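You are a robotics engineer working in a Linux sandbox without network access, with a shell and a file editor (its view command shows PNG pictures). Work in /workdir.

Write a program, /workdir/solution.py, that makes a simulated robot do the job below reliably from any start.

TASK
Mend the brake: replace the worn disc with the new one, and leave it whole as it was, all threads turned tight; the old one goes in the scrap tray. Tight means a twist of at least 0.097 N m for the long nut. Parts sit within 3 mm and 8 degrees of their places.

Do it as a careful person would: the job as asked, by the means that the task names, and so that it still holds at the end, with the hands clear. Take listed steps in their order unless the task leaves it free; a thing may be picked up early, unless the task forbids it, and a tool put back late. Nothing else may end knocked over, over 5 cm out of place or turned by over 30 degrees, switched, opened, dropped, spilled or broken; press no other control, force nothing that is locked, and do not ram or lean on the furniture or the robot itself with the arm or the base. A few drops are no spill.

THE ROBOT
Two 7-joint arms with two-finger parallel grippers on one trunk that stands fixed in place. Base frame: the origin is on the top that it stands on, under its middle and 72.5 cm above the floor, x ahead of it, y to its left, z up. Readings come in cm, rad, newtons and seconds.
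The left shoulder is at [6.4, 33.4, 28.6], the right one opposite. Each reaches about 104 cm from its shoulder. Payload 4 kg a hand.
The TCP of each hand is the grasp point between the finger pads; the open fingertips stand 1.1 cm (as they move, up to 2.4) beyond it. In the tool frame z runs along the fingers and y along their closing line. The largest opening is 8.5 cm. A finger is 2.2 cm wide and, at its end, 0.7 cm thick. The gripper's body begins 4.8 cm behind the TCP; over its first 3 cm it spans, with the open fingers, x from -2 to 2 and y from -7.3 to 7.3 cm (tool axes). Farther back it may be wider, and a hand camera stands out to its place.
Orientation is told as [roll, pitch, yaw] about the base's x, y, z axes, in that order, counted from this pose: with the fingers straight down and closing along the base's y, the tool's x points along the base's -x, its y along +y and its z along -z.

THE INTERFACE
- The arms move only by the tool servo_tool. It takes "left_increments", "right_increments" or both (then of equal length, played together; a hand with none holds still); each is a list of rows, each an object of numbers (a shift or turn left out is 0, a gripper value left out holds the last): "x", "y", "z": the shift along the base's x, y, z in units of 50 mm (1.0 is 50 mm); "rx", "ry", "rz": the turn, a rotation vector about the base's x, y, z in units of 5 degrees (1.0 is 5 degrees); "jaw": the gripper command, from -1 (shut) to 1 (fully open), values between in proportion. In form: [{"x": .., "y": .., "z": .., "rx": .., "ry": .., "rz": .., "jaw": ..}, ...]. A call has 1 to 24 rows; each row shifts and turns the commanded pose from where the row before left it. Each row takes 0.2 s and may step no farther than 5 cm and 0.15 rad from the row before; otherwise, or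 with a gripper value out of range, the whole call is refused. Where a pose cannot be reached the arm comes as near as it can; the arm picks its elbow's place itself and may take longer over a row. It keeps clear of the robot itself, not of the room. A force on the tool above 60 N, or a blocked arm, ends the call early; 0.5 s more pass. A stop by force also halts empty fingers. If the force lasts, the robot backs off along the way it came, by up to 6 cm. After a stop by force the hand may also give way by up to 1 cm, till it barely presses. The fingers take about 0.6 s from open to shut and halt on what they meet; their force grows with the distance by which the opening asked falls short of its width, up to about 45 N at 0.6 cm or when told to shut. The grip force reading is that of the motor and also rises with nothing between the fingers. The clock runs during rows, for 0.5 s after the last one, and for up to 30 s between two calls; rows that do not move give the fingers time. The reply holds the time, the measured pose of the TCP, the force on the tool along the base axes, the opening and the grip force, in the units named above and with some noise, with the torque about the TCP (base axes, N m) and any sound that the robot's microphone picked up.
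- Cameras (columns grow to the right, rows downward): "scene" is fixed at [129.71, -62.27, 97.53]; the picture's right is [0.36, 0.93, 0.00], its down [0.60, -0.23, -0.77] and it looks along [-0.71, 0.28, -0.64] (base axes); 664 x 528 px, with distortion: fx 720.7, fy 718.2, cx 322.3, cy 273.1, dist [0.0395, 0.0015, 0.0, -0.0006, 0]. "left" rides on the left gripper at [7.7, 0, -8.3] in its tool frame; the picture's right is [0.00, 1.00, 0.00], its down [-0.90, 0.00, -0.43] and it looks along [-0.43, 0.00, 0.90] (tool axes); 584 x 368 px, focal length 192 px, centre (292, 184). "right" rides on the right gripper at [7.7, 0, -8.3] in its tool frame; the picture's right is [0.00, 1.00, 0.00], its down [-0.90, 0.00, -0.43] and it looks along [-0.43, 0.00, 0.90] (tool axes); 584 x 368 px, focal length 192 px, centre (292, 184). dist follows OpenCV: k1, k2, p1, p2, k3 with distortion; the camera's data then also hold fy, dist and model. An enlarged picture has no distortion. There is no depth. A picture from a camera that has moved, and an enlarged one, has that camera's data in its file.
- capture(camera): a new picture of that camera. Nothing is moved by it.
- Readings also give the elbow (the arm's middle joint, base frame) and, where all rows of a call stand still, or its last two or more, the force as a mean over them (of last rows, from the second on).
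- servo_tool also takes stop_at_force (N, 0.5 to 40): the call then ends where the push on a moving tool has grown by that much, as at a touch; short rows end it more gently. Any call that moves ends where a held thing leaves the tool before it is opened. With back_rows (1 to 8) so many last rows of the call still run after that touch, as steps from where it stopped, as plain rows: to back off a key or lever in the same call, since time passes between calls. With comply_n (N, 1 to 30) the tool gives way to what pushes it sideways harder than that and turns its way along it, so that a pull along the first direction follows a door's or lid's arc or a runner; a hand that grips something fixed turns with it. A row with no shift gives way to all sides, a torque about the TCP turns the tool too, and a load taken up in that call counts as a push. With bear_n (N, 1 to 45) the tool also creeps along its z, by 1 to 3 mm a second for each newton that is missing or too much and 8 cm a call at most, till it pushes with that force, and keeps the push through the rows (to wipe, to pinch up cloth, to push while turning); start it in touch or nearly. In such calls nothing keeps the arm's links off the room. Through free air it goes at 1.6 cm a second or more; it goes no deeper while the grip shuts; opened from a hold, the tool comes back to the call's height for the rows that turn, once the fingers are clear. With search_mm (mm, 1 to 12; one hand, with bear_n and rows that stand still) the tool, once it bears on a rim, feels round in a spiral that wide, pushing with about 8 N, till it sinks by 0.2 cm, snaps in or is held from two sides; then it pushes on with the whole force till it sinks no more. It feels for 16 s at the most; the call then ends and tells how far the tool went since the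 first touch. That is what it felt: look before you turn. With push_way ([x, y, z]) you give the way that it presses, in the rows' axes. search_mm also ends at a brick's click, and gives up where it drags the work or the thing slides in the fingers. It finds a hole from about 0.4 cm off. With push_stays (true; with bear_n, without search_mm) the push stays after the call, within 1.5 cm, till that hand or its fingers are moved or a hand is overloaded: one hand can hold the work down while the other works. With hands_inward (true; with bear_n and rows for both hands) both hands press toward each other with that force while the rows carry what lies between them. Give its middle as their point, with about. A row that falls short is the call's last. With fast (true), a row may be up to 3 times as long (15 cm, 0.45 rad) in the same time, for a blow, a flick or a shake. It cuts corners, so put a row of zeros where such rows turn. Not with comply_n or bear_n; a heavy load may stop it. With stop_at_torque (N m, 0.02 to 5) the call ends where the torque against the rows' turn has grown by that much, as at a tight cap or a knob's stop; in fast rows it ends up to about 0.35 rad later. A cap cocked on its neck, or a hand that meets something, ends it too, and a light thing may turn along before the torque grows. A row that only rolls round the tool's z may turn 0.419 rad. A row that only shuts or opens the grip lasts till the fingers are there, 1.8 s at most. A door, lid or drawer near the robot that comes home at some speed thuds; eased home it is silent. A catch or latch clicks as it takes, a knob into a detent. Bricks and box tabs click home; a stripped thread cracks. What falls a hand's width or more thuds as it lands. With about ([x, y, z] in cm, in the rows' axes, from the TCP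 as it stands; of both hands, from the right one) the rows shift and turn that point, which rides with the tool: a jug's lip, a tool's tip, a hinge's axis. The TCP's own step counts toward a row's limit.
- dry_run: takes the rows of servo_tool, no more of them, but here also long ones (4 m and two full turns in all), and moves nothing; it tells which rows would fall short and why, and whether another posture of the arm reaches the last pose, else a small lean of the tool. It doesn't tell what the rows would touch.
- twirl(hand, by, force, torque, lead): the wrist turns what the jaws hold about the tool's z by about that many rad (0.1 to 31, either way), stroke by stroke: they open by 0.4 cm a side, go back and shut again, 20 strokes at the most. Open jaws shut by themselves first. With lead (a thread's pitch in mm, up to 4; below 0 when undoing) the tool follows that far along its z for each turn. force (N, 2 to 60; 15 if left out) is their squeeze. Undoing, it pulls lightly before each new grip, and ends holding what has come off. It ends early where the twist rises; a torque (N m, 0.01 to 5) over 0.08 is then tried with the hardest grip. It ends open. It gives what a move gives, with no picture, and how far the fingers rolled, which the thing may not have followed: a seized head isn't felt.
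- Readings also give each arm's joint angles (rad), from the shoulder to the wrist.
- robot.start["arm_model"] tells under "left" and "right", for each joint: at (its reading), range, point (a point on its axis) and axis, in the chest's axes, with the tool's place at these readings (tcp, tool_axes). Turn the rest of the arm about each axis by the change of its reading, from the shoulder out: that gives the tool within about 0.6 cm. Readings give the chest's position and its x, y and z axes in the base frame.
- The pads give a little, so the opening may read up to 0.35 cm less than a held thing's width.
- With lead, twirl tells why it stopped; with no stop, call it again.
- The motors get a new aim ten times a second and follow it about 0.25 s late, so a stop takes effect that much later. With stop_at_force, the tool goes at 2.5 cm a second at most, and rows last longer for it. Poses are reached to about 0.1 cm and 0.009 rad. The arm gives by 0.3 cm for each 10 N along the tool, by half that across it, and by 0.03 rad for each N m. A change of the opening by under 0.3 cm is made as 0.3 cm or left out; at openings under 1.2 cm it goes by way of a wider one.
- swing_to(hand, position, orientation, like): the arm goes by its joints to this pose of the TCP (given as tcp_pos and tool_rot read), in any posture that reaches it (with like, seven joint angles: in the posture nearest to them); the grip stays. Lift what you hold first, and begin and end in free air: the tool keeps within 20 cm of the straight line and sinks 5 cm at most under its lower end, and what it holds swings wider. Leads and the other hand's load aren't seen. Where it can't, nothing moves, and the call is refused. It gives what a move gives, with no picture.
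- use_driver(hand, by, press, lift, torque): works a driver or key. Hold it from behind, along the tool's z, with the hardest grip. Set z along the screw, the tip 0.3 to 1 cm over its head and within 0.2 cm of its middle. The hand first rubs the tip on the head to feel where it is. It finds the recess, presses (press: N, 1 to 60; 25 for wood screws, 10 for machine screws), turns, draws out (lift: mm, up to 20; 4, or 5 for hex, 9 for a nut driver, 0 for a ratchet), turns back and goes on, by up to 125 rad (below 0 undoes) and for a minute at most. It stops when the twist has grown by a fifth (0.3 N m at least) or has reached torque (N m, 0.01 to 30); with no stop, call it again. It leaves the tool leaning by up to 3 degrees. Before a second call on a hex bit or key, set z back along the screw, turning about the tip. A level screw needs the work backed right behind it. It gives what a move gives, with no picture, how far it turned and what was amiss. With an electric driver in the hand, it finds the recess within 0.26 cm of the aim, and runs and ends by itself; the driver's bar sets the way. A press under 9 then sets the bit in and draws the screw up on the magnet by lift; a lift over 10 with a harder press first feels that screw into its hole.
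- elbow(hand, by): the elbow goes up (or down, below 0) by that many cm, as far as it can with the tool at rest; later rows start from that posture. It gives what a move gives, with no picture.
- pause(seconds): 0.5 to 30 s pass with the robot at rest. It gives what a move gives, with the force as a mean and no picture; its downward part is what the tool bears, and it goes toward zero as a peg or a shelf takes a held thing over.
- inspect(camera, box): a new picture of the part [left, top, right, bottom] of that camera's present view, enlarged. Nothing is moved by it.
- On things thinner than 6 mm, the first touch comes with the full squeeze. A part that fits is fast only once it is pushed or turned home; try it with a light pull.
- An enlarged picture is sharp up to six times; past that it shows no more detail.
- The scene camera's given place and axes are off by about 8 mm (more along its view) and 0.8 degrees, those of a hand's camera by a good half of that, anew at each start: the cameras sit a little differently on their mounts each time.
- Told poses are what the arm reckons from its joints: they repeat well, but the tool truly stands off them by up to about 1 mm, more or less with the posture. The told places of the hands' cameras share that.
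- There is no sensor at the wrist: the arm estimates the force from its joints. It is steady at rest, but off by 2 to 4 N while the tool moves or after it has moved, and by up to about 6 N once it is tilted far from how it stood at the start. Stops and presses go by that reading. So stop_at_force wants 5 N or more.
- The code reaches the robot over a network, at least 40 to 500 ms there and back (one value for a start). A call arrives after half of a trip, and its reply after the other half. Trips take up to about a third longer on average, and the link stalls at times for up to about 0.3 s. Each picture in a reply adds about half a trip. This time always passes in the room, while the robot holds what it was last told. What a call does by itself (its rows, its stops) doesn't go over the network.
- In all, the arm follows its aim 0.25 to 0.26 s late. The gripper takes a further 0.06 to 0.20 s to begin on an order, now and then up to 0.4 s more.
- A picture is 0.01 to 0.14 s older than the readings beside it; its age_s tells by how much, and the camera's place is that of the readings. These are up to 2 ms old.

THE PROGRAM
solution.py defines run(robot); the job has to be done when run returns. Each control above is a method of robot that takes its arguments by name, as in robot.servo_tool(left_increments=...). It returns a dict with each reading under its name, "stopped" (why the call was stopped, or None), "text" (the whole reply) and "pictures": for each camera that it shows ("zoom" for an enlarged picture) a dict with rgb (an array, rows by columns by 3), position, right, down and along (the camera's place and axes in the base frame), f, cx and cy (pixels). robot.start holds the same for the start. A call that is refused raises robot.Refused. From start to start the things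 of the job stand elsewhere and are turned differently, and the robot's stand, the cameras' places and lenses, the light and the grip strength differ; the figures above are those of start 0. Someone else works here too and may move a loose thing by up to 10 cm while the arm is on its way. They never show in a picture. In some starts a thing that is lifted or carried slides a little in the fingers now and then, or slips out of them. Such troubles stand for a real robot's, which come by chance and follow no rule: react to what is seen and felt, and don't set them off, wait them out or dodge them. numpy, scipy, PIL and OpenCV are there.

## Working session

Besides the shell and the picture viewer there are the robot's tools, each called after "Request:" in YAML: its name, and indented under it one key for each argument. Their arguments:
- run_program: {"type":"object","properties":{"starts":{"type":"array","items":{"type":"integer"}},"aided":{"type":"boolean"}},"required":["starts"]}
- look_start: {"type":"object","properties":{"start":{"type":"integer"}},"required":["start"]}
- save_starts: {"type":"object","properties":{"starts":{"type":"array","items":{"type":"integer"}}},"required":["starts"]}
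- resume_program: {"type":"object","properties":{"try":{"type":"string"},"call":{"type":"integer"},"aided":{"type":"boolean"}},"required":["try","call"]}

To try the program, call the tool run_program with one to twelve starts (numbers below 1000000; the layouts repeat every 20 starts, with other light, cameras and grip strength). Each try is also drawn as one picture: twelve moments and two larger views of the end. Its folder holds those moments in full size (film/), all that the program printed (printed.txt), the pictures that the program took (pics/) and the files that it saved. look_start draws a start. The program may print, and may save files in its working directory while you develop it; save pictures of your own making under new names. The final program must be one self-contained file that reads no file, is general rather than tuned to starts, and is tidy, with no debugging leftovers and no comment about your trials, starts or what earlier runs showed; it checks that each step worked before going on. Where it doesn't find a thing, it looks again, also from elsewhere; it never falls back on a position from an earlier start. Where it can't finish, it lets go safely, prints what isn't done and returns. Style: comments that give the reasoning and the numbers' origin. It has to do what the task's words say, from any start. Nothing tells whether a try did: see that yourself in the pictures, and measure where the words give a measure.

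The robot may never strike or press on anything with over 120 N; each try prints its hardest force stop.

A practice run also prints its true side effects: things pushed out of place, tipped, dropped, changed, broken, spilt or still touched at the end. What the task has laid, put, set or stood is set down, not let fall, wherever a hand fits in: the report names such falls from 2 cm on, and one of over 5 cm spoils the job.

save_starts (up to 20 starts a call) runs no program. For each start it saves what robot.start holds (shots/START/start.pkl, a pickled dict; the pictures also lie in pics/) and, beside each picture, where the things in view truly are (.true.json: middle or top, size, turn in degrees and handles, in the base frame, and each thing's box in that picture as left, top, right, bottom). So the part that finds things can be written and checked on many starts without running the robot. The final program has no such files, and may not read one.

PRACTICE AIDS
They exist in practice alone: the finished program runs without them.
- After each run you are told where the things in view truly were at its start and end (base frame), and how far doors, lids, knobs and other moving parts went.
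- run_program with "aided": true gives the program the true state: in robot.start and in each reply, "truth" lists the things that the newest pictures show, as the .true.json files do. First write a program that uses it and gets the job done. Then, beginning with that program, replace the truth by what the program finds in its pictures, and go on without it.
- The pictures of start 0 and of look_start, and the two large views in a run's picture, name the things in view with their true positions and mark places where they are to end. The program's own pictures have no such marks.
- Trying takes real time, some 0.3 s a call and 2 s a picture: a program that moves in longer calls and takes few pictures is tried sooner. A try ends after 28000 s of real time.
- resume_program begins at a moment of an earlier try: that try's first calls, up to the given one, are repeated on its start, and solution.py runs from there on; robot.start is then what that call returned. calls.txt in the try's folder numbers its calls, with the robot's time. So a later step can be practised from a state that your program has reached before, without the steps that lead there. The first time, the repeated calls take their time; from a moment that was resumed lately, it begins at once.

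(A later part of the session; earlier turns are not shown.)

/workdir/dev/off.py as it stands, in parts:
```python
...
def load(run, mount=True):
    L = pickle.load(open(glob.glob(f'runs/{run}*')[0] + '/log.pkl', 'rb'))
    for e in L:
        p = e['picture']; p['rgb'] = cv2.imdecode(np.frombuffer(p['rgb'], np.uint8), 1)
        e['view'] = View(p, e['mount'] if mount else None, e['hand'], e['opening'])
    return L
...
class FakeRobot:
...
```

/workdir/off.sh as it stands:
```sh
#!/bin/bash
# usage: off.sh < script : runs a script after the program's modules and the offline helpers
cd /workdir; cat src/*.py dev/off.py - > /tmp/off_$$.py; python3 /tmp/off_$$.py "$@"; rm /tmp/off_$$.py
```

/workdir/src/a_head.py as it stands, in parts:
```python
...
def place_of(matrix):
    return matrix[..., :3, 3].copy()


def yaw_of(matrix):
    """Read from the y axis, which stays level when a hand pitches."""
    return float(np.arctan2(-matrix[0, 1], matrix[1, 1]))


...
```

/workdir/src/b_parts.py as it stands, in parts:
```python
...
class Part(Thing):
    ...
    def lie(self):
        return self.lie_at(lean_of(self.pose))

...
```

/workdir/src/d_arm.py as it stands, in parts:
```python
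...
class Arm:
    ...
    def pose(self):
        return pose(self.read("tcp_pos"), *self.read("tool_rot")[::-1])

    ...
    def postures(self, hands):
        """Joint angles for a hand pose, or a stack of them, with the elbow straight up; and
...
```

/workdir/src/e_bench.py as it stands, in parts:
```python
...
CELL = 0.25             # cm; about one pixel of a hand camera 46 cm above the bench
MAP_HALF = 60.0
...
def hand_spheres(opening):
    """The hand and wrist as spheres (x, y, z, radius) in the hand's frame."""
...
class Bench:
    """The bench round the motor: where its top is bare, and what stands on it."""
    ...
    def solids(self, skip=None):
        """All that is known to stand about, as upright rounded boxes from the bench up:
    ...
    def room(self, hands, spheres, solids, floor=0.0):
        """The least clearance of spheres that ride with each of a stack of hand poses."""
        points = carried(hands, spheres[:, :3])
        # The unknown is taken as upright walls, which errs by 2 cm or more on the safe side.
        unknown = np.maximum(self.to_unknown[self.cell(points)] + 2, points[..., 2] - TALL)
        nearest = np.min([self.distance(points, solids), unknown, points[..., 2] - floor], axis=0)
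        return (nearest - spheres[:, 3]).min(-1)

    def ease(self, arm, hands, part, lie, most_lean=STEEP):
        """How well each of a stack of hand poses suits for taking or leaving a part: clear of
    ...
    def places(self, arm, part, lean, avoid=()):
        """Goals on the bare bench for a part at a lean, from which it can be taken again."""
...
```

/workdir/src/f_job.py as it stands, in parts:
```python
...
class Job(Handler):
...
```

View /workdir/pics/a.png

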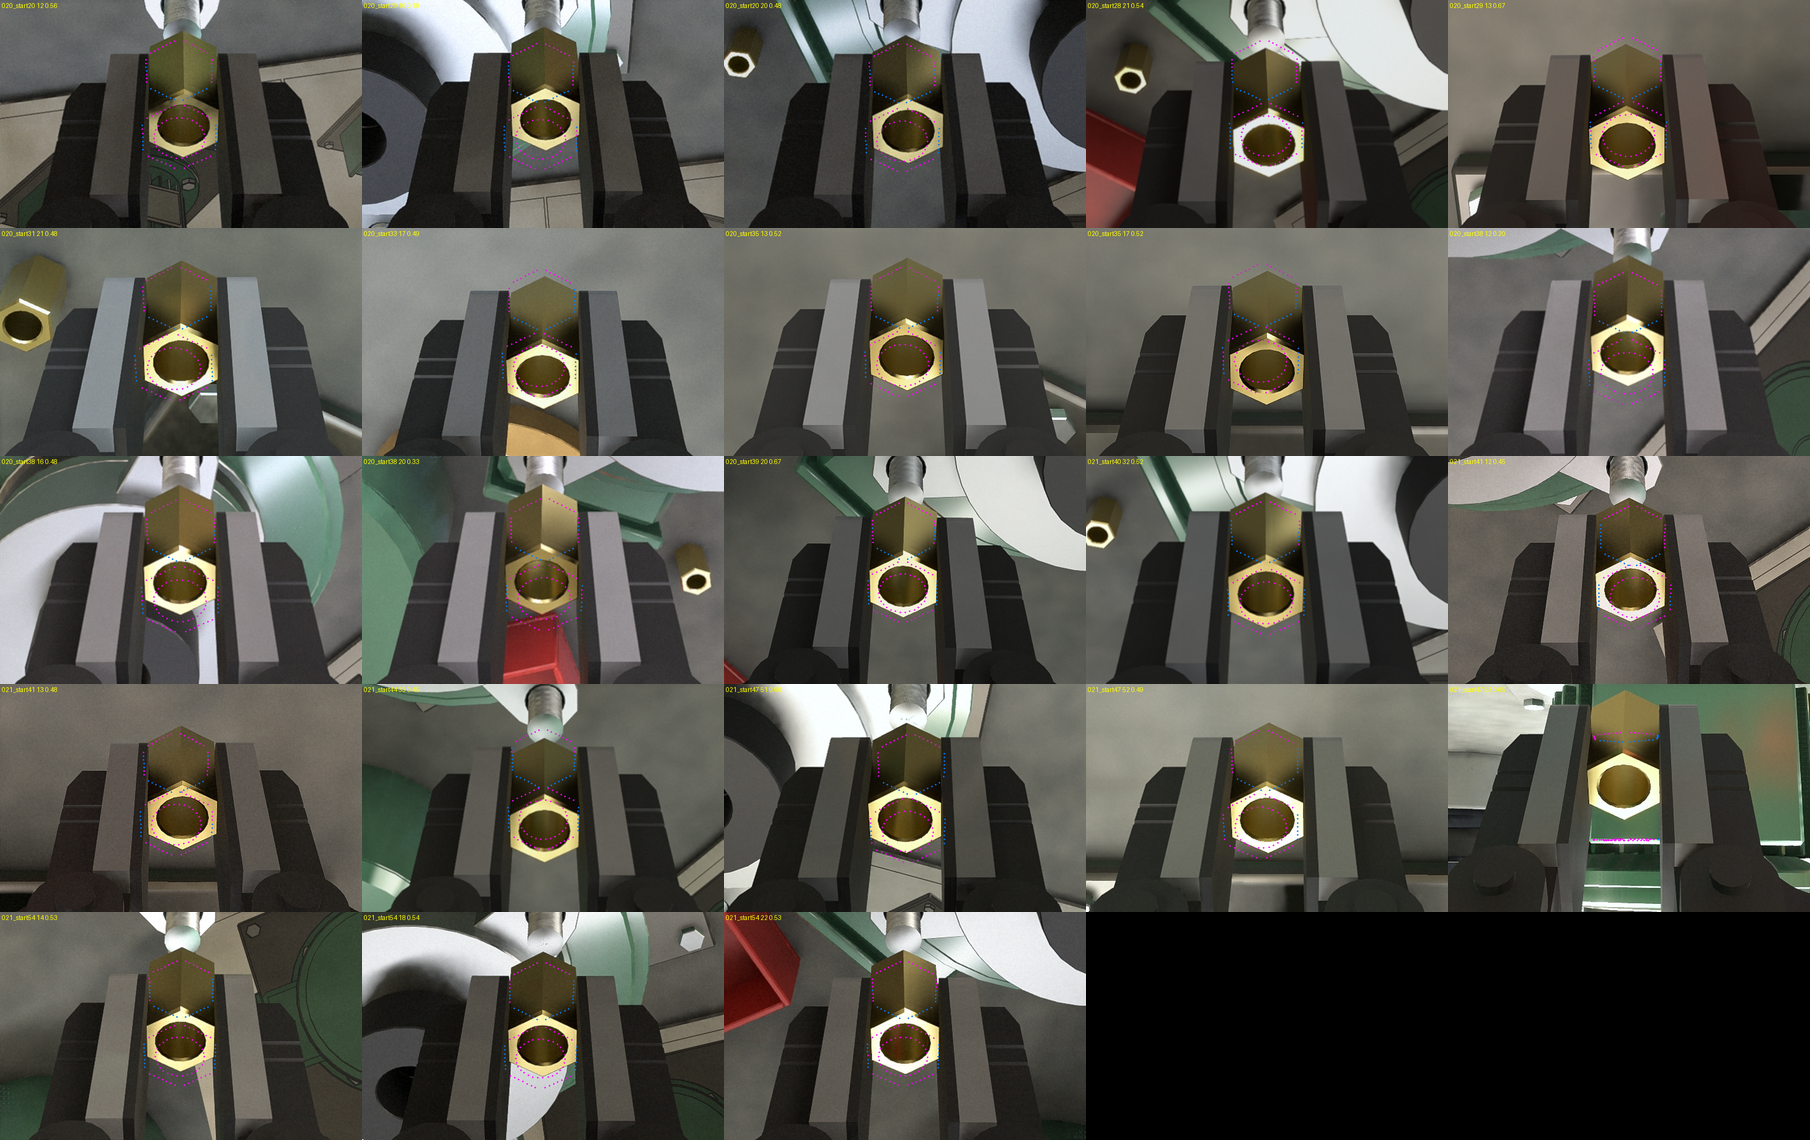

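```bash
cd /workdir && show(){ grep -n -m1 -B$3 -A$4 "$2" runs/021_start$1/log.txt | cut -c1-230 | sed 's/_chaos_travel<//'; echo ......; }; show 54 "can't get there" 12 22; show 47 "0.1 cm short" 14 16
```

```text
28-   look 6 look 
29-     locate ([44.83,-18.15,9.7]@[0.0,0.0,0.0],0.92)
30-  #18 45s go<pick<take_off n1  p[44.88,-18.15,22.06] r[-0.003,-0.005,-2.876] F[1.0,-0.2,3.0] o5.4 q[0.4,0.3,0.0,1.7,-0.0,1.1,-0.1]  
31-  #19 47s lower<pick<take_off n8 {'stop_at_force': 6.0} p[44.85,-18.19,19.09] r[-0.003,-0.005,-2.876] F[0.8,0.2,4.5] o5.4 q[0.4,0.4,0.0,1.8,-0.0,1.0,-0.1]  
32-  #20 49s jaw<pick<take_off n1  p[44.85,-18.09,19.14] r[-0.004,-0.002,-2.876] F[0.3,2.0,3.0] o3.75 q[0.4,0.4,0.0,1.8,-0.0,1.0,-0.1]  
33- pick(hood) -> True 
34-  #21 52s rise<lift<take_off n13  p[44.88,-18.19,25.36] r[-0.002,-0.002,-2.876] F[0.4,0.3,-2.6] o3.75 q[0.4,0.3,0.0,1.7,-0.0,1.2,-0.1]  ['heard: pop']
35-   look 7 check_grasp [('hood', (45.0, -18.1, 20.2), 0.0, 0)]
36- check_grasp hood 0.81/0.81 fit [-0.01,0.06,-9.49]@[164.8,-0.1,-0.2] was [0.02,-0.0,-9.44]@[164.8,-0.2,-0.2] 
37- best_goal() -> [62.67,3.68,0.0]@[14.8,0.0,0.0] 
38-  #23 56s travel<bring n24  p[57.7,-4.25,40.52] r[-0.007,0.004,-2.701] F[-2.0,0.1,-0.1] o3.75 q[0.5,0.8,-0.0,0.2,0.0,2.1,-0.1]  ['right hand out of reach, approached as far as the arm can: row 15 (row 15: joint 6 
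39-  #24 58s travel<bring n15  p[57.82,-4.11,40.58] r[-0.007,0.005,-2.701] F[-1.9,0.0,0.4] o3.75 q[0.5,0.9,-0.0,0.2,0.0,2.1,-0.1]  ['right hand out of reach, approached as far as the arm can: row 3 (row 3: joint 6 at
40: TROUBLE in set_down the hand can't get there: out of reach
41- TROUBLE in park the hand can't get there: out of reach
42- TROUBLE in take_off the hand can't get there: out of reach
43-STATE recover 24
44-  #25 59s rise<lift<free_hand n5  p[57.71,-4.18,41.04] r[-0.007,0.016,-2.702] F[-0.8,1.0,-1.0] o3.75 q[0.5,0.8,-0.0,0.2,0.0,2.1,-0.1]  ['right hand out of reach, approached as far as the arm can: row 3 (row 3: joint 6 at its en
45-   look 8 check_grasp [('hood', (57.9, -4.0, 35.9), 10.0, 1)]
46- check_grasp hood 0.82/0.82 fit [-0.03,0.08,-9.46]@[164.8,-0.2,-0.2] was [0.02,-0.0,-9.44]@[164.8,-0.2,-0.2] 
47- best_goal() -> [62.67,3.68,0.0]@[14.8,0.0,0.0] 
48-  #27 61s travel<bring n15  p[57.92,-3.79,40.79] r[-0.007,0.016,-2.693] F[-1.3,0.1,-0.3] o3.75 q[0.5,0.9,-0.0,0.2,0.0,2.1,-0.1]  ['right hand out of reach, approached as far as the arm can: row 2 (row 2: joint 6 a
49-  #28 62s travel<bring n14  p[58.09,-3.54,40.65] r[-0.005,0.028,-2.693] F[-1.3,0.4,-0.3] o3.75 q[0.5,0.8,-0.0,0.2,0.0,2.0,-0.1]  ['right hand out of reach, approached as far as the arm can: row 2 (row 2: joint 6 a
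50- TROUBLE in set_down the hand can't get there: out of reach
51- TROUBLE in park the hand can't get there: out of reach
52- TROUBLE in recover the hand can't get there: out of reach
53-STATE recover 28
54-  #29 64s rise<lift<free_hand n5  p[57.96,-3.53,41.1] r[-0.005,0.028,-2.693] F[-0.5,0.7,-1.1] o3.75 q[0.5,0.8,-0.0,0.2,0.0,2.1,-0.1]  ['right hand out of reach, approached as far as the arm can: row 3 (row 3: joint 6 at its end
55-   look 9 check_grasp [('hood', (58.2, -3.3, 36.0), 11.0, 2)]
56- check_grasp hood 0.86/0.86 fit [-0.02,0.06,-9.47]@[164.8,-0.2,-0.2] was [0.02,-0.0,-9.44]@[164.8,-0.2,-0.2] 
57- best_goal() -> [62.67,3.68,0.0]@[14.8,0.0,0.0] 
58-  #31 66s travel<bring n15  p[58.15,-3.3,40.87] r[-0.009,0.035,-2.685] F[-0.7,0.2,-0.4] o3.75 q[0.5,0.8,-0.0,0.2,0.0,2.0,-0.1]  ['right hand out of reach, approached as far as the arm can: row 2 (row 2: joint 6 at
59-  #32 69s travel<bring n14  p[62.65,3.72,14.97] r[0.0,-0.002,-2.62] F[0.1,1.3,-1.2] o3.75 q[0.6,1.0,-0.0,0.6,0.0,1.4,-0.1]  
60-   look 10 check_grasp [('hood', (62.8, 3.9, 9.9), 15.0, 0), ('sleeve', (90.4, 36.9, 2.9), -33.0, 0)]
61- check_grasp hood 0.93/0.93 fit [-0.02,0.05,-9.42]@[164.8,-0.1,-0.2] was [0.02,-0.0,-9.44]@[164.8,-0.2,-0.2] 
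62-  #34 71s go<set_down<park n1  p[62.7,3.73,14.47] r[0.0,-0.002,-2.62] F[0.3,1.1,-0.3] o3.75 q[0.6,1.0,-0.0,0.7,0.0,1.4,-0.1]  
......
292-  #122 699s twirl<unscrew<take_off n0 {'by': -31,'lead': -1.25} p[30.69,-20.52,16.92] r[-0.003,-0.009,1.733] F[-1.0,1.5,2.2] o2.12 q[-0.5,1.1,-1.9,2.2,1.0,1.5,3.1]  ['fingers rolled: -17.453', 'strokes: 6']
293-  #123 765s twirl<unscrew<take_off n0 {'by': -31,'lead': -1.25} p[30.7,-20.56,17.2] r[0.005,-0.014,1.728] F[-0.7,-1.0,2.9] o2.12 q[-0.5,1.1,-1.9,2.2,1.0,1.6,3.1]  ['fingers rolled: -12.566', 'strokes: 5']
294-  #124 814s twirl<unscrew<take_off n0 {'by': -31,'lead': -1.25} p[30.7,-20.65,17.92] r[0.004,-0.014,1.724] F[-1.9,0.7,2.2] o1.32 q[-0.5,1.2,-2.0,2.2,1.0,1.6,3.0] it has come off its thread and is still held ['fingers rolled: -
295-  #125 816s rise<lift<take_off n5  p[30.66,-20.66,19.39] r[0.004,-0.014,1.724] F[-1.0,0.0,2.4] o1.32 q[-0.5,1.1,-2.0,2.2,1.0,1.7,3.0]  
296-   look 51 check_grasp [('nut', (30.6, -20.6, 17.1), 99.0, 1)]
297- check_grasp long nut 2 0.68/0.88 fit [-0.08,-0.06,-3.33]@[-179.6,-0.2,-0.1] was [0.09,-0.0,-3.25]@[179.9,-0.2,-0.1] 
298- best_goal() -> [49.87,-16.32,0.0]@[-0.1,0.0,0.0] 
299-  #127 823s travel<bring n24  p[42.02,-17.64,23.71] r[0.001,-0.01,-1.163] F[-0.4,0.7,0.9] o1.32 q[-0.4,0.6,-1.3,1.8,0.6,1.3,1.0]  
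300-  #128 828s travel<bring n17  p[49.98,-16.29,7.68] r[-0.007,0.0,-3.138] F[-0.3,0.9,3.1] o1.32 q[0.0,0.7,-0.5,1.7,0.5,0.8,-0.8]  
301-   look 52 check_grasp [('nut', (49.9, -16.2, 5.4), -179.0, 1)]
302- check_grasp long nut 2 0.49/0.92 fit [0.48,0.03,-3.53]@[178.7,-47.6,1.4] was [0.09,-0.0,-3.25]@[179.9,-0.2,-0.1] CHANGED [0.48,0.03,-3.53]@[178.7,-47.6,1.4]
303-  #130 832s go<set_down<park n9  p[52.8,-16.34,7.34] r[0.003,-0.799,3.136] F[-0.8,1.5,2.7] o1.32 q[0.1,1.4,-0.5,0.5,0.2,2.0,-0.4]  
304-  #131 832s go<set_down<park n1  p[52.8,-16.33,7.34] r[0.003,-0.798,3.136] F[-0.9,1.5,2.8] o1.32 q[0.1,1.4,-0.5,0.5,0.2,2.0,-0.4]  ['right hand out of reach, approached as far as the arm can: row 1 (row 1: joint 6 at its end (
305-  #132 833s go<set_down<park n1  p[52.77,-16.26,7.24] r[-0.007,-0.803,-3.131] F[-1.5,1.4,2.5] o1.32 q[0.2,1.4,-0.3,0.5,0.0,2.0,-0.3]  
306: TROUBLE in set_down the right hand stopped 0.1 cm short: None
307- TROUBLE in park the right hand stopped 0.1 cm short: None
308- TROUBLE in take_off the right hand stopped 0.1 cm short: None
309-STATE recover 132
310-  #133 835s rise<lift<free_hand n5  p[52.96,-16.38,8.74] r[-0.016,-0.794,-3.133] F[-1.5,0.3,3.1] o1.32 q[0.2,1.3,-0.4,0.5,0.1,2.1,-0.4]  
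311-   look 53 check_grasp [('nut', (51.2, -16.3, 7.2), -179.0, 46)]
312- check_grasp long nut 2 0.65/0.95 fit [-0.05,0.01,-3.26]@[179.3,0.1,1.9] was [0.48,0.03,-3.53]@[178.7,-47.6,1.4] CHANGED [-0.05,0.01,-3.26]@[179.3,0.1,1.9]
313- best_goal() -> [49.87,-16.32,0.0]@[-0.7,0.0,0.0] 
314-  #135 838s travel<bring n11  p[52.87,-16.38,9.73] r[-0.01,-0.784,-3.138] F[-1.9,-0.3,2.1] o1.32 q[0.2,1.3,-0.3,0.6,0.0,2.0,-0.4]  ['right hand out of reach, approached as far as the arm can: row 1 (row 1: joint 
315-  #136 838s travel<bring n10  p[52.95,-16.35,10.85] r[-0.019,-0.773,-3.135] F[-1.7,0.4,1.1] o1.32 q[0.1,1.3,-0.4,0.6,0.1,2.0,-0.4]  ['right hand out of reach, approached as far as the arm can: row 1 (row 1: joint
316- TROUBLE in set_down the hand can't get there: out of reach
317- TROUBLE in park the hand can't get there: out of reach
318- TROUBLE in recover the hand can't get there: out of reach
319-STATE recover 136
320-  #137 840s rise<lift<free_hand n5  p[53.14,-16.37,11.93] r[-0.018,-0.759,-3.136] F[-0.9,0.6,1.7] o1.32 q[0.1,1.3,-0.4,0.6,0.1,2.1,-0.4]  ['right hand out of reach, approached as far as the arm can: row 4 (row 4: joint 6 at it
321-   look 54 check_grasp [('nut', (51.5, -16.3, 10.3), -179.0, 44)]
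322- check_grasp long nut 2 0.87/0.87 fit [-0.08,0.04,-3.27]@[179.5,0.2,1.9] was [-0.05,0.01,-3.26]@[179.3,0.1,1.9] 
......
```

```bash
cd /workdir && grep -n "shift(long nut 3)" runs/021_start43/log.txt | head -3; awk '/STEP 11/,0' runs/021_start43/log.txt | cut -c1-220 | sed 's/_chaos_travel<//' | head -64
```

```text
442: shift(long nut 3) -> None 
472: shift(long nut 3) -> None 
502: shift(long nut 3) -> None 
STEP 11 fit the long nut 3
 take_off(long nut 3) -> None 
 best_hold(long nut 3) -> None 
 pick(long nut 3) -> False 
 best_hold(long nut 3) -> None 
 pick(long nut 3) -> False 
 best_hold(long nut 3) -> [0.0,1.85,1.32]@[0.0,90.0,-90.0] 
  #228 1368s travel<pick n13  p[32.2,-3.67,7.47] r[0.0,0.003,1.649] F[2.3,-0.6,-2.9] o2.39 q[1.4,0.6,0.7,2.0,-0.6,0.7,-1.7]  
   look 63 look 
     locate ([32.0,-2.4,0.63]@[5.7,0.0,90.0],0.80)
  #230 1369s go<pick<<genexpr> n1  p[32.2,-3.7,5.46] r[0.0,0.004,1.667] F[1.9,0.0,-1.4] o2.39 q[1.3,0.7,0.7,2.0,-0.7,0.7,-1.7]  
  #231 1372s lower<pick<<genexpr> n8 {'stop_at_force': 6.0} p[32.21,-3.71,2.5] r[0.0,0.004,1.667] F[1.7,0.4,-0.8] o2.39 q[1.3,0.7,0.6,2.1,-0.8,0.6,-1.6]  
  #232 1373s jaw<pick<<genexpr> n1  p[32.21,-3.71,2.5] r[0.0,0.004,1.667] F[1.9,0.5,-0.9] o1.47 q[1.3,0.7,0.6,2.1,-0.8,0.6,-1.6]  
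 pick(long nut 3) -> True 
  #233 1375s rise<lift<shift n5  p[32.22,-3.72,4.01] r[0.0,0.004,1.667] F[1.1,0.1,-2.9] o1.47 q[1.3,0.7,0.7,2.0,-0.7,0.6,-1.6]  
   look 64 check_grasp [('nut', (32.2, -3.3, 2.2), -174.0, 90)]
 check_grasp long nut 3 0.84/0.84 fit [1.38,0.0,-1.81]@[-89.8,0.0,91.7] was [1.33,-0.0,-1.86]@[-89.8,-0.0,90.2] 
 best_goal() -> None 
 best_goal() -> [31.98,-5.65,0.63]@[120.0,0.0,90.0] 
  #235 1380s travel<bring n20  p[33.22,-5.08,7.0] r[0.0,0.007,-2.627] F[2.2,1.0,-3.1] o1.47 q[0.9,0.6,0.2,2.0,-0.2,0.6,-0.1]  
   look 65 check_grasp [('nut', (33.0, -5.1, 5.2), -61.0, 90)]
 check_grasp long nut 3 0.83/0.83 fit [1.27,-0.05,-1.8]@[-89.9,-0.0,91.7] was [1.33,-0.0,-1.86]@[-89.8,-0.0,90.2] 
  #237 1382s go<set_down<park n1  p[33.21,-5.09,6.55] r[0.001,0.005,-2.628] F[0.5,-1.0,-3.1] o1.47 q[0.9,0.6,0.2,2.0,-0.2,0.6,-0.1]  
  #238 1385s lower<set_down<park n15 {'stop_at_force': 6.0} p[33.17,-5.09,2.5] r[0.001,0.005,-2.627] F[0.5,-0.3,-0.6] o1.47 q[0.9,0.7,0.1,2.1,-0.2,0.4,-0.1] stopped in row 14 (right hand): the force on the tool changed b
  #239 1387s lower<set_down<park n5 {'stop_at_force': 6.0} p[33.19,-5.04,2.5] r[0.0,0.007,-2.626] F[1.1,0.7,-0.4] o1.47 q[0.9,0.7,0.1,2.1,-0.2,0.4,-0.1] stopped in row 3 (right hand): the force on the tool changed by as 
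  #240 1388s jaw<let_go<set_down n1  p[33.19,-5.05,2.49] r[0.002,0.005,-2.618] F[0.0,0.3,-1.9] o2.56 q[0.9,0.7,0.1,2.1,-0.2,0.4,-0.1]  
  #241 1390s go<let_go<set_down n6  p[33.13,-5.06,7.48] r[0.002,0.007,-2.618] F[1.5,0.6,-1.9] o2.56 q[0.9,0.5,0.2,2.0,-0.1,0.6,-0.1]  
 set_down() -> True 
   look 66 look [('nut', (32.9, -5.1, 0.7), -60.0, 90)]
     locate ([32.09,-5.63,0.63]@[118.8,0.0,90.0],0.82)
 park() -> True 
 shift(long nut 3) -> None 
 best_hold(long nut 3) -> None 
 pick(long nut 3) -> False 
 best_hold(long nut 3) -> None 
 pick(long nut 3) -> False 
 best_hold(long nut 3) -> [0.0,1.85,1.32]@[0.0,90.0,-90.0] 
  #243 1392s travel<pick n2  p[33.29,-4.93,7.45] r[-0.005,0.0,-2.643] F[0.5,1.3,-3.2] o2.56 q[0.9,0.5,0.2,2.0,-0.2,0.6,-0.1]  
   look 67 look 
     locate ([32.04,-5.62,0.63]@[118.7,0.0,90.0],0.82)
  #245 1394s go<pick<<genexpr> n1  p[33.18,-5.01,5.5] r[-0.005,0.0,-2.643] F[1.7,-1.3,-1.0] o2.56 q[0.9,0.6,0.1,2.0,-0.2,0.5,-0.1]  
  #246 1396s lower<pick<<genexpr> n9 {'stop_at_force': 6.0} p[33.23,-4.99,2.44] r[-0.005,0.0,-2.643] F[2.0,-1.0,-1.4] o2.56 q[0.9,0.7,0.1,2.1,-0.2,0.4,-0.1]  
  #247 1398s jaw<pick<<genexpr> n1  p[33.23,-5.0,2.57] r[-0.005,0.002,-2.643] F[2.3,-0.7,-0.3] o1.47 q[0.9,0.7,0.1,2.1,-0.2,0.4,-0.1]  
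 pick(long nut 3) -> True 
  #248 1400s rise<lift<shift n5  p[33.25,-4.99,3.96] r[-0.005,0.0,-2.643] F[0.3,1.0,-2.6] o1.47 q[0.9,0.6,0.1,2.0,-0.2,0.5,-0.1]  
   look 68 check_grasp [('nut', (33.0, -5.0, 2.1), -61.0, 91)]
 check_grasp long nut 3 0.78/0.78 fit [1.55,-0.1,-2.14]@[-90.4,0.3,94.4] was [1.34,-0.0,-1.94]@[-89.9,0.3,90.1] 
 best_goal() -> None 
 best_goal() -> [31.98,-5.65,0.63]@[120.0,0.3,90.0] 
  #250 1402s travel<bring n4  p[33.13,-4.99,7.04] r[-0.005,0.0,-2.625] F[2.0,-0.2,0.6] o1.47 q[0.9,0.5,0.1,2.0,-0.1,0.6,-0.1]  
   look 69 check_grasp [('nut', (32.8, -5.0, 5.1), -60.0, 90)]
 check_grasp long nut 3 0.83/0.83 fit [1.26,-0.07,-1.83]@[-90.0,0.2,92.0] was [1.34,-0.0,-1.94]@[-89.9,0.3,90.1] 
  #252 1403s go<set_down<park n1  p[33.14,-5.02,6.56] r[-0.005,0.002,-2.625] F[2.2,-0.7,-1.7] o1.47 q[0.9,0.6,0.1,2.0,-0.1,0.6,-0.1]  
  #253 1407s lower<set_down<park n15 {'stop_at_force': 6.0} p[33.14,-4.95,2.56] r[-0.005,0.002,-2.625] F[0.7,-0.9,-1.3] o1.47 q[0.9,0.7,0.1,2.1,-0.2,0.4,-0.1] stopped in row 14 (right hand): the force on the tool changed
  #254 1408s lower<set_down<park n5 {'stop_at_force': 6.0} p[33.17,-4.92,2.56] r[-0.005,0.002,-2.625] F[0.3,-1.4,-1.8] o1.47 q[0.9,0.7,0.1,2.1,-0.2,0.4,-0.1] stopped in row 3 (right hand): the force on the tool changed b
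  #255 1410s jaw<let_go<set_down n1  p[33.17,-4.93,2.55] r[-0.005,0.002,-2.625] F[0.5,-1.1,-2.2] o2.56 q[0.9,0.7,0.1,2.1,-0.2,0.4,-0.1]  
  #256 1412s go<let_go<set_down n6  p[33.13,-4.99,7.62] r[-0.007,0.004,-2.625] F[1.6,0.5,-2.4] o2.56 q[0.9,0.5,0.1,2.0,-0.1,0.6,-0.1]  
 set_down() -> True 
   look 70 look [('nut', (32.9, -5.0, 0.7), -60.0, 90)]
     locate ([32.03,-5.49,0.63]@[118.4,0.3,90.0],0.82)
 park() -> True 
 shift(long nut 3) -> None 
 best_hold(long nut 3) -> None 
 pick(long nut 3) -> False 
```

```bash
cd /workdir && cat >> dev/off.py <<'E'
def restore(run, call=None):
    """A Job from a dumped state (the last one by default)."""
    d = glob.glob(f'runs/{run}')[0]
    files = sorted(glob.glob(d + '/state_*.pkl'), key=lambda f: int(f.split('_')[-1][:-4]))
    s = pickle.load(open(f'{d}/state_{call}.pkl' if call else files[-1], 'rb'))
    r = FakeRobot(int(d.split('start')[-1]) % 20); r.start.update(s['start'])
    job = Job(r); arm = job.arm = job.arms[s['side'] == 'right']
    arm.mount, arm.grasp, arm.aim = s['mount'], s['grasp'], s['aim']
    named = {t.name: t for t in job.things}
    for n, v in s['things'].items(): vars(named[n]).update(v)
    b = job.bench = Bench.__new__(Bench); vars(b).update(s['bench']); b.things = job.things
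    b.to_unknown, b.to_edge = b.to_unknown.astype(float), b.to_edge.astype(float)
    xs, ys = np.meshgrid(*[np.arange(-MAP_HALF, MAP_HALF, CELL)] * 2, indexing="ij")
    b.points = b.motor + np.dstack([xs, ys, 0 * xs])
    return job
def deg(p, a): return pose(p, *np.radians(a))
E
./off.sh <<'E'
r=FakeRobot(0); print(r.start['arm_model']['right']['range'])
for run,name,p,a in (('021_start41','long nut 1',[62.35,-16.68,8.25],[-3,.1,.9]),('021_start47','long nut 3',[48.24,-18.74,0.63],[-112.7,0,90]),
   ('021_start50','long nut 2',[43.93,-11.04,0.49],[88.3,0.1,90.7]),('021_start54','long nut 2',[63.0,-16.43,-0.4],[-12.3,.4,1]),('021_start56','long nut 3',[56.66,-22.92,10.26],[-17.1,-3.8,.8])):
    job=restore(run); b,arm=job.bench,job.arm
    part=[t for t in job.parts if t.name==name][0]; part.pose=deg(p,a)
    print(run,'motor',b.motor,[(t.name,place_of(t.pose).round(1).tolist()) for t in job.things if t.pose is not None and not t.mounted], 'box',[round(yaw_of(s),2) for s in b.box_sides])
    hands=part.pose@part.lie.holds
    j,ok=arm.postures(hands); sp=hand_spheres(part.lie.wide); f=sp[:,2]<3; solids=b.solids(skip=part)+b.stand
    fr,br=b.room(hands,sp[f],solids),b.room(hands,sp[~f],solids)
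    e=b.ease(arm,hands,part,part.lie)
    print('  reach',ok.sum(),'of',len(ok),'finger',fr[ok].max().round(2),'body',br[ok].max().round(2),'both',np.minimum(fr,br)[ok].max().round(2),'ease',e.max(), 'places',[np.isfinite(b.places(arm,part,l).merits).sum() for l in part.lie.aims])
E
```

```text
[[-3.05433, 3.05433], [-2.19911, 2.19911], [-3.05433, 3.05433], [0.03491, 2.53073], [-3.05433, 3.05433], [-2.04204, 2.04204], [-3.05433, 3.05433]]
021_start41 motor [ 54.873 -18.192   0.   ] [('hood', [22.8, -6.2, 0.0]), ('long nut 1', [62.4, -16.7, 8.2]), ('long nut 2', [68.5, -15.7, 0.0]), ('long nut 3', [37.9, -24.3, 0.0]), ('worn disc', [85.8, -11.9, 0.4]), ('scrap tray', [85.6, -13.1, 0.0])] box [0.0]
  reach 42 of 54 finger -0.17 body 1.77 both -0.17 ease -0.40651878202905084 places [np.int64(168)]
021_start47 motor [ 34.875 -18.318   0.   ] [('hood', [64.0, -9.3, 0.0]), ('long nut 2', [53.9, -17.4, 0.0]), ('long nut 3', [48.2, -18.7, 0.6]), ('worn disc', [67.5, -28.6, 0.4]), ('scrap tray', [67.5, -28.5, 0.0])] box [-0.01]
  reach 10 of 52 finger 0.15 body -0.28 both -0.28 ease -inf places [np.int64(168), np.int64(152)]
021_start50 motor [ 55.041 -18.123   0.   ] [('hood', [37.0, -25.1, 0.0]), ('long nut 2', [43.9, -11.0, 0.5]), ('long nut 3', [60.1, -5.9, 0.0]), ('worn disc', [81.5, -12.1, 0.4]), ('scrap tray', [83.7, -12.1, 0.0])] box [-0.01]
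  reach 11 of 52 finger 0.14 body -2.1 both -2.1 ease -inf places [np.int64(168), np.int64(156)]
021_start54 motor [ 44.674 -18.324   0.   ] [('hood', [62.8, 3.7, 0.0]), ('long nut 2', [63.0, -16.4, -0.4]), ('long nut 3', [68.7, -13.4, 0.0]), ('worn disc', [65.3, -26.0, 0.4]), ('scrap tray', [65.2, -25.9, -0.0])] box [-0.0]
  reach 42 of 54 finger -0.68 body 1.86 both -0.68 ease -inf places [np.int64(168)]
021_start56 motor [ 55.108 -18.24    0.   ] [('hood', [30.1, -14.3, 0.0]), ('long nut 1', [66.2, -5.3, 0.0]), ('long nut 2', [65.7, -9.0, 0.6]), ('long nut 3', [56.7, -22.9, 10.3]), ('new disc', [38.0, -24.7, 0.0]), ('scrap tray', [76.8, -21.0, 0.0])] box [-0.01]
  reach 42 of 54 finger -1.62 body 1.89 both -1.62 ease -inf places [np.int64(168)]
```

```bash
cd /workdir && awk '/CHAOS worn/,0' runs/021_start45/log.txt | grep -v "^  #" | cut -c1-200 | head -70; grep -A12 "hunt(long nut 1)" runs/021_start41/log.txt | cut -c1-200 | head -20
```

```text
CHAOS worn disc [68.5,-16.5,14.68]@[-11.1,0.0,-0.1]
 TROUBLE in scrap the worn disc slipped out of the fingers
STATE recover 111
 withdraw() -> None 
   look 30 look [('nut', (64.5, -20.3, 0.7), -4.0, 90), ('nut', (75.5, -8.2, 0.7), -3.0, 90), ('disc', (70.7, -22.7, 1.1), -165.0, 0), ('tray', (89.1, -16.0, 1.8), 6.0, 0)]
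   look 31 look 
     locate_resting ([70.76,-22.61,0.0]@[15.0,0.0,0.0],0.89)
 identify(worn disc) -> False [ 70.8 -22.5   1. ] None mounted False
   look 32 look 
     locate_resting ([49.08,-18.33,0.0]@[4.3,0.0,0.0],0.00)
     locate_resting ([55.4,-18.77,11.5]@[-49.6,0.0,90.0],0.20)
     locate_resting ([55.45,-17.92,10.5]@[-5.9,0.0,0.0],0.24)
     locate_resting ([57.29,-17.89,15.9]@[-3.6,0.0,180.0],0.24)
     locate_askew ([49.12,-19.3,0.75]@[132.6,0.0,11.5],0.00)
     locate_askew ([54.1,-18.75,10.45]@[122.5,6.6,33.9],0.30)
     locate_askew ([54.95,-17.17,11.51]@[55.2,-0.2,37.1],0.35)
     locate_askew ([58.18,-16.57,15.19]@[41.6,-10.2,27.2],0.24)
 identify(worn disc) -> False [ 54.9 -18.1  14. ] None mounted False
   look 33 look 
     locate_resting ([49.08,-18.3,0.0]@[2.1,0.0,0.0],0.00)
     locate_resting ([59.29,-21.96,11.5]@[-164.1,0.0,90.0],0.38)
     locate_resting ([56.29,-18.02,12.6]@[13.7,0.0,180.0],0.26)
     locate_resting ([57.27,-17.88,15.9]@[-0.4,0.0,180.0],0.23)
     locate_askew ([49.02,-18.5,0.75]@[115.8,-0.4,11.5],0.00)
     locate_askew ([54.24,-17.45,10.33]@[56.5,-0.0,26.8],0.40)
     locate_askew ([56.13,-17.89,11.18]@[59.5,2.5,8.0],0.32)
     locate_askew ([58.78,-16.49,15.86]@[18.6,-1.6,32.8],0.34)
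 identify(worn disc) -> False [ 50.5 -18.8   1. ] None mounted False
   look 34 look 
   look 35 look 
     locate_resting ([70.76,-22.62,0.0]@[13.2,0.0,0.0],0.89)
 identify(worn disc) -> False [ 70.8 -22.5   1. ] None mounted False
   look 36 look 
     locate_resting ([52.1,-20.85,0.0]@[4.3,0.0,0.0],0.00)
     locate_resting ([52.6,-16.39,11.5]@[-98.8,0.0,90.0],0.27)
     locate_resting ([55.22,-17.84,10.5]@[-2.9,0.0,0.0],0.32)
     locate_resting ([55.92,-16.69,15.9]@[4.9,0.0,180.0],0.22)
     locate_askew ([51.97,-20.45,0.75]@[52.6,0.9,11.4],0.00)
     locate_askew ([54.46,-19.69,10.4]@[176.1,-16.1,49.0],0.43)
     locate_askew ([55.33,-17.7,10.84]@[-62.6,0.7,1.8],0.43)
     locate_askew ([56.03,-16.83,15.15]@[-0.9,2.2,144.5],0.35)
 identify(worn disc) -> False [ 54.9 -18.1  14. ] None mounted False
   look 37 look 
     locate_resting ([52.47,-20.84,0.0]@[10.7,0.0,0.0],0.00)
     locate_resting ([55.8,-15.68,11.5]@[-156.3,0.0,90.0],0.43)
     locate_resting ([55.21,-17.82,10.5]@[-9.0,0.0,0.0],0.31)
     locate_resting ([56.47,-15.48,17.6]@[-149.9,0.0,90.0],0.30)
     locate_askew ([52.05,-20.28,0.75]@[-2.1,0.4,11.5],0.00)
     locate_askew ([54.49,-17.64,9.86]@[54.8,-3.8,19.3],0.41)
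     locate_askew ([54.86,-18.26,11.45]@[178.2,5.4,165.5],0.41)
     locate_askew ([56.08,-16.69,15.41]@[-4.9,17.6,155.2],0.35)
 identify(worn disc) -> False [ 52.8 -20.3   1. ] None mounted False
   look 38 look 
   look 39 look 
     locate_resting ([70.76,-22.59,0.0]@[15.0,0.0,0.0],0.86)
 identify(worn disc) -> False [ 70.8 -22.5   1. ] None mounted False
   look 40 look 
     locate_resting ([45.4,-13.63,0.0]@[17.1,0.0,0.0],0.02)
     locate_resting ([53.04,-16.7,11.5]@[57.5,0.0,90.0],0.34)
     locate_resting ([55.34,-18.2,10.5]@[-2.9,0.0,0.0],0.30)
     locate_resting ([56.57,-19.15,15.9]@[2.9,0.0,180.0],0.21)
     locate_askew ([51.57,-15.75,0.75]@[-115.8,0.4,11.5],0.00)
     locate_askew ([55.39,-18.22,11.55]@[-0.2,-2.1,179.5],0.40)
     locate_askew ([55.47,-18.25,10.78]@[-127.0,1.0,0.9],0.37)
     locate_askew ([56.37,-18.8,14.31]@[-57.6,14.8,151.5],0.38)
 identify(worn disc) -> False [ 54.9 -18.1  14. ] None mounted False
   look 41 look 
     locate_resting ([50.97,-15.4,0.0]@[4.3,0.0,0.0],0.00)
     locate_resting ([56.58,-17.02,11.5]@[125.6,0.0,90.0],0.27)
     locate_resting ([57.4,-18.03,14.3]@[126.4,-0.0,90.0],0.27)
 hunt(long nut 1) -> None [62.35,-16.68,8.25]@[-3.0,0.1,0.9]
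 best_hold(long nut 1) -> [0.0,0.0,3.25]@[180.0,0.0,0.0] 
  #171 896s travel<_chaos_travel<pick n16  p[62.43,-16.77,16.57] r[-0.014,0.0,3.095] F[1.3,-0.9,0.7] o2.39 q[0.3,0.8,0.1,1.2,-0.1,1.2,-0.3]  
   look 47 look 
     locate ([62.38,-16.72,8.25]@[-4.6,0.1,0.9],0.90)
  #173 898s go<pick<<genexpr> n1  p[62.51,-16.8,14.51] r[-0.015,0.002,3.061] F[1.6,-0.9,0.2] o2.39 q[0.3,0.8,0.1,1.2,-0.1,1.1,-0.3]  
  #174 899s go<pick<<genexpr> n1  p[62.41,-16.88,14.57] r[-0.021,-0.003,3.061] F[0.6,-0.7,0.0] o2.39 q[0.3,0.8,0.1,1.2,-0.1,1.2,-0.3]  
  #175 902s lower<pick<<genexpr> n9 {'stop_at_force': 6.0} p[62.43,-16.76,12.13] r[-0.019,-0.007,3.061] F[-0.7,0.1,0.7] o2.39 q[0.3,0.8,0.1,1.2,-0.1,1.1,-0.3] stopped in row 9 (right hand): the force 
  #176 903s lower<pick<<genexpr> n2 {'stop_at_force': 6.0} p[62.41,-16.74,12.13] r[-0.014,0.002,3.061] F[0.8,0.4,0.6] o2.39 q[0.3,0.8,0.1,1.2,-0.1,1.1,-0.3] stopped in row 2 (right hand): the force on
  #177 904s jaw<let_go<pick n1  p[62.41,-16.74,12.13] r[-0.014,0.002,3.061] F[0.8,0.4,0.2] o2.39 q[0.3,0.8,0.1,1.2,-0.1,1.1,-0.3]  
  #178 906s go<let_go<pick n6  p[62.39,-16.82,17.13] r[-0.016,0.002,3.061] F[0.3,1.0,-0.2] o2.39 q[0.3,0.8,0.1,1.2,-0.1,1.2,-0.3]  
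 best_hold(long nut 1) -> [0.0,0.0,3.25]@[180.0,0.0,0.0] 
  #179 907s travel<_chaos_travel<pick n3  p[62.4,-16.93,16.55] r[-0.021,-0.003,3.061] F[-0.5,-0.4,1.4] o2.39 q[0.3,0.8,0.1,1.2,-0.1,1.2,-0.3]  
```

```bash
cd /workdir && awk '/hunt\(magnet\) -> None \[30.48,-14.3,/,0' runs/021_start44/log.txt | cut -c1-200 | sed 's/_chaos_travel<//; s/ q\[.*\]  / /' | grep -v "^     locate_" | head -90
```

```text
 hunt(magnet) -> None [30.48,-14.3,3.76]@[38.8,0.3,-179.5]
 recover() -> None 
 take_off(magnet) -> None 
 best_hold(magnet) -> None 
 pick(magnet) -> False 
 best_hold(magnet) -> [0.0,0.34,0.0]@[-90.0,30.0,-180.0] 
  #185 1107s travel<pick n24  p[32.24,-16.56,14.93] r[0.009,-0.533,2.241] F[1.4,-0.6,0.5] o8.53 
  #186 1108s travel<pick n3  p[32.24,-16.5,8.15] r[0.007,-0.534,2.243] F[-0.1,1.0,-0.5] o8.53 
   look 65 look 
     locate ([30.39,-14.14,3.76]@[38.9,0.3,-179.5],0.51)
 TROUBLE in pick the magnet is not where it was
 TROUBLE in shift the magnet is not where it was
 TROUBLE in put_on the magnet is not where it was
STATE recover 187
  #188 1114s travel<withdraw n19  p[44.93,-17.97,38.02] r[-0.003,-0.002,-2.772] F[-0.7,2.1,-0.4] o8.53 
 withdraw() -> None 
  #189 1117s travel<hunt n11  p[30.46,-14.27,28.03] r[0.0,0.002,-2.491] F[1.4,1.3,0.5] o8.53 
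   look 66 look 
   look 67 look 
  #192 1129s travel<take_bearings n12  p[30.43,-14.29,27.98] r[0.003,0.004,-1.185] F[-0.1,0.0,-0.1] o8.53 
   look 68 look 
     locate ([30.47,-14.28,3.9]@[38.9,0.0,180.0],0.72)
 take_bearings(magnet) -> None [30.48,-14.33,3.77]@[38.8,0.3,-179.4]
 identify(magnet) -> True [ 30.5 -14.3   1.9] [30.48,-14.33,3.77]@[38.8,0.3,-179.4] mounted False
 hunt(magnet) -> None [30.48,-14.33,3.77]@[38.8,0.3,-179.4]
 recover() -> None 
 take_off(magnet) -> None 
 best_hold(magnet) -> None 
 pick(magnet) -> False 
 best_hold(magnet) -> [0.0,0.34,0.0]@[-90.0,30.0,-180.0] 
  #194 1135s travel<pick n24  p[32.28,-16.58,14.95] r[0.007,-0.534,2.239] F[-0.2,1.7,0.6] o8.53 
  #195 1136s travel<pick n3  p[32.25,-16.58,8.16] r[0.007,-0.534,2.241] F[0.5,2.2,-0.8] o8.53 
   look 69 look 
     locate ([30.36,-14.12,3.77]@[38.9,0.3,-179.4],0.50)
 TROUBLE in pick the magnet is not where it was
 TROUBLE in shift the magnet is not where it was
 TROUBLE in put_on the magnet is not where it was
STATE recover 196
  #197 1142s travel<withdraw n19  p[44.9,-17.91,38.07] r[-0.002,0.002,-2.771] F[-0.2,1.3,-0.8] o8.53 
 withdraw() -> None 
  #198 1145s travel<hunt n11  p[30.41,-14.24,28.01] r[0.0,-0.002,-2.485] F[-0.1,0.6,0.7] o8.53 
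   look 70 look 
   look 71 look 
  #201 1157s travel<take_bearings n12  p[30.43,-14.25,28.02] r[-0.002,0.005,-1.187] F[0.2,0.7,-0.4] o8.53 
   look 72 look 
     locate ([30.46,-14.3,3.9]@[39.0,0.0,180.0],0.74)
 take_bearings(magnet) -> None [30.48,-14.33,3.8]@[38.9,0.6,-179.1]
 identify(magnet) -> True [ 30.5 -14.3   1.9] [30.48,-14.33,3.8]@[38.9,0.6,-179.1] mounted False
 hunt(magnet) -> None [30.48,-14.33,3.8]@[38.9,0.6,-179.1]
 recover() -> None 
 take_off(magnet) -> None 
 best_hold(magnet) -> None 
 pick(magnet) -> False 
 best_hold(magnet) -> [0.0,0.34,0.0]@[-90.0,30.0,-180.0] 
  #203 1163s travel<pick n24  p[32.27,-16.62,15.04] r[0.014,-0.534,2.241] F[-0.4,0.7,0.7] o8.53 
  #204 1165s travel<pick n3  p[32.28,-16.53,8.15] r[0.014,-0.536,2.242] F[0.1,0.9,-1.0] o8.53 
   look 73 look 
     locate ([30.39,-14.1,3.8]@[38.7,0.6,-179.1],0.61)
  #206 1167s go<pick<<genexpr> n1  p[31.51,-15.52,6.47] r[0.014,-0.534,2.242] F[1.5,-0.1,0.3] o8.53 
  #207 1168s go<pick<<genexpr> n1  p[31.63,-15.59,6.39] r[0.005,-0.541,2.237] F[0.3,1.1,-0.1] o8.53 
  #208 1170s lower<pick<<genexpr> n9 {'stop_at_force': 6.0} p[30.55,-14.38,3.8] r[0.005,-0.541,2.237] F[1.8,-0.5,-0.4] o8.53 
  #209 1172s jaw<pick<<genexpr> n1  p[30.62,-14.41,3.84] r[0.007,-0.543,2.244] F[0.3,-1.3,-1.2] o7.62 
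 pick(magnet) -> True 
  #210 1175s rise<lift<shift n5  p[30.66,-14.4,5.38] r[0.007,-0.543,2.237] F[0.6,-0.3,-4.0] o7.55 
   look 74 check_grasp [('magnet', (31.0, -13.4, 2.0), 161.0, 180)]
 check_grasp magnet 0.07/0.45 fit [0.49,-0.11,-1.85]@[-90.5,-1.2,123.2] was [0.31,-0.0,-0.24]@[-90.2,0.2,149.8] 
 best_goal() -> [67.94,-33.91,3.8]@[180.0,-0.0,90.0] 
  #212 1182s travel<bring n24  p[53.15,-20.27,25.02] r[0.004,0.37,-2.611] F[-0.2,-0.2,-7.3] o7.55 
  #213 1184s travel<bring n14  p[59.03,-24.51,17.94] r[0.003,0.623,-2.22] F[0.5,-0.6,1.1] o0.0 q[-0.6,0.6,-0.7,1.8,-0.3,0.5,1.2] stopped in row 6 (right hand): the held thing left the to
 TROUBLE in set_down the magnet slipped out of the fingers
 TROUBLE in park the magnet slipped out of the fingers
 TROUBLE in shift the magnet slipped out of the fingers
 TROUBLE in put_on the magnet slipped out of the fingers
STATE recover 213
  #214 1187s travel<withdraw n14  p[45.0,-17.94,38.05] r[0.003,0.002,-2.775] F[0.2,-0.2,-1.7] o0.0 
 withdraw() -> None 
  #215 1190s travel<hunt n11  p[60.09,-23.27,27.99] r[-0.002,-0.003,-2.96] F[0.1,1.5,0.1] o8.53 
   look 75 look [('magnet', (68.5, -21.1, 3.0), -99.0, 116), ('nut', (71.4, -14.1, 0.7), 155.0, 90), ('nut', (61.1, -24.9, 1.0), -179.0, 0), ('disc', (77.4, -16.3, 1.5), -18.0, 0), ('tray', (80.5, -16
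   look 76 look 
 identify(magnet) -> False [ 44.9 -18.   14. ] None mounted False
   look 77 look 
  #219 1228s travel<take_bearings n12  p[62.67,-20.45,27.92] r[0.002,0.0,-1.623] F[-0.6,0.3,-0.7] o8.53 
   look 78 look 
     locate ([76.66,-16.04,4.1]@[39.3,0.5,159.1],0.26)
  #221 1232s travel<take_bearings n12  p[60.12,-23.22,27.96] r[-0.002,0.0,-2.964] F[0.7,1.9,1.5] o8.53 
 take_bearings(magnet) -> None None
 identify(magnet) -> False [ 76.6 -16.4   2. ] None mounted False
   look 79 look 
 identify(magnet) -> False [ 37.6 -16.4   2. ] None mounted False
  #223 1266s travel<hunt n12  p[60.08,-23.19,27.95] r[0.003,0.0,-1.661] F[-0.7,1.0,-0.8] o8.53 
```

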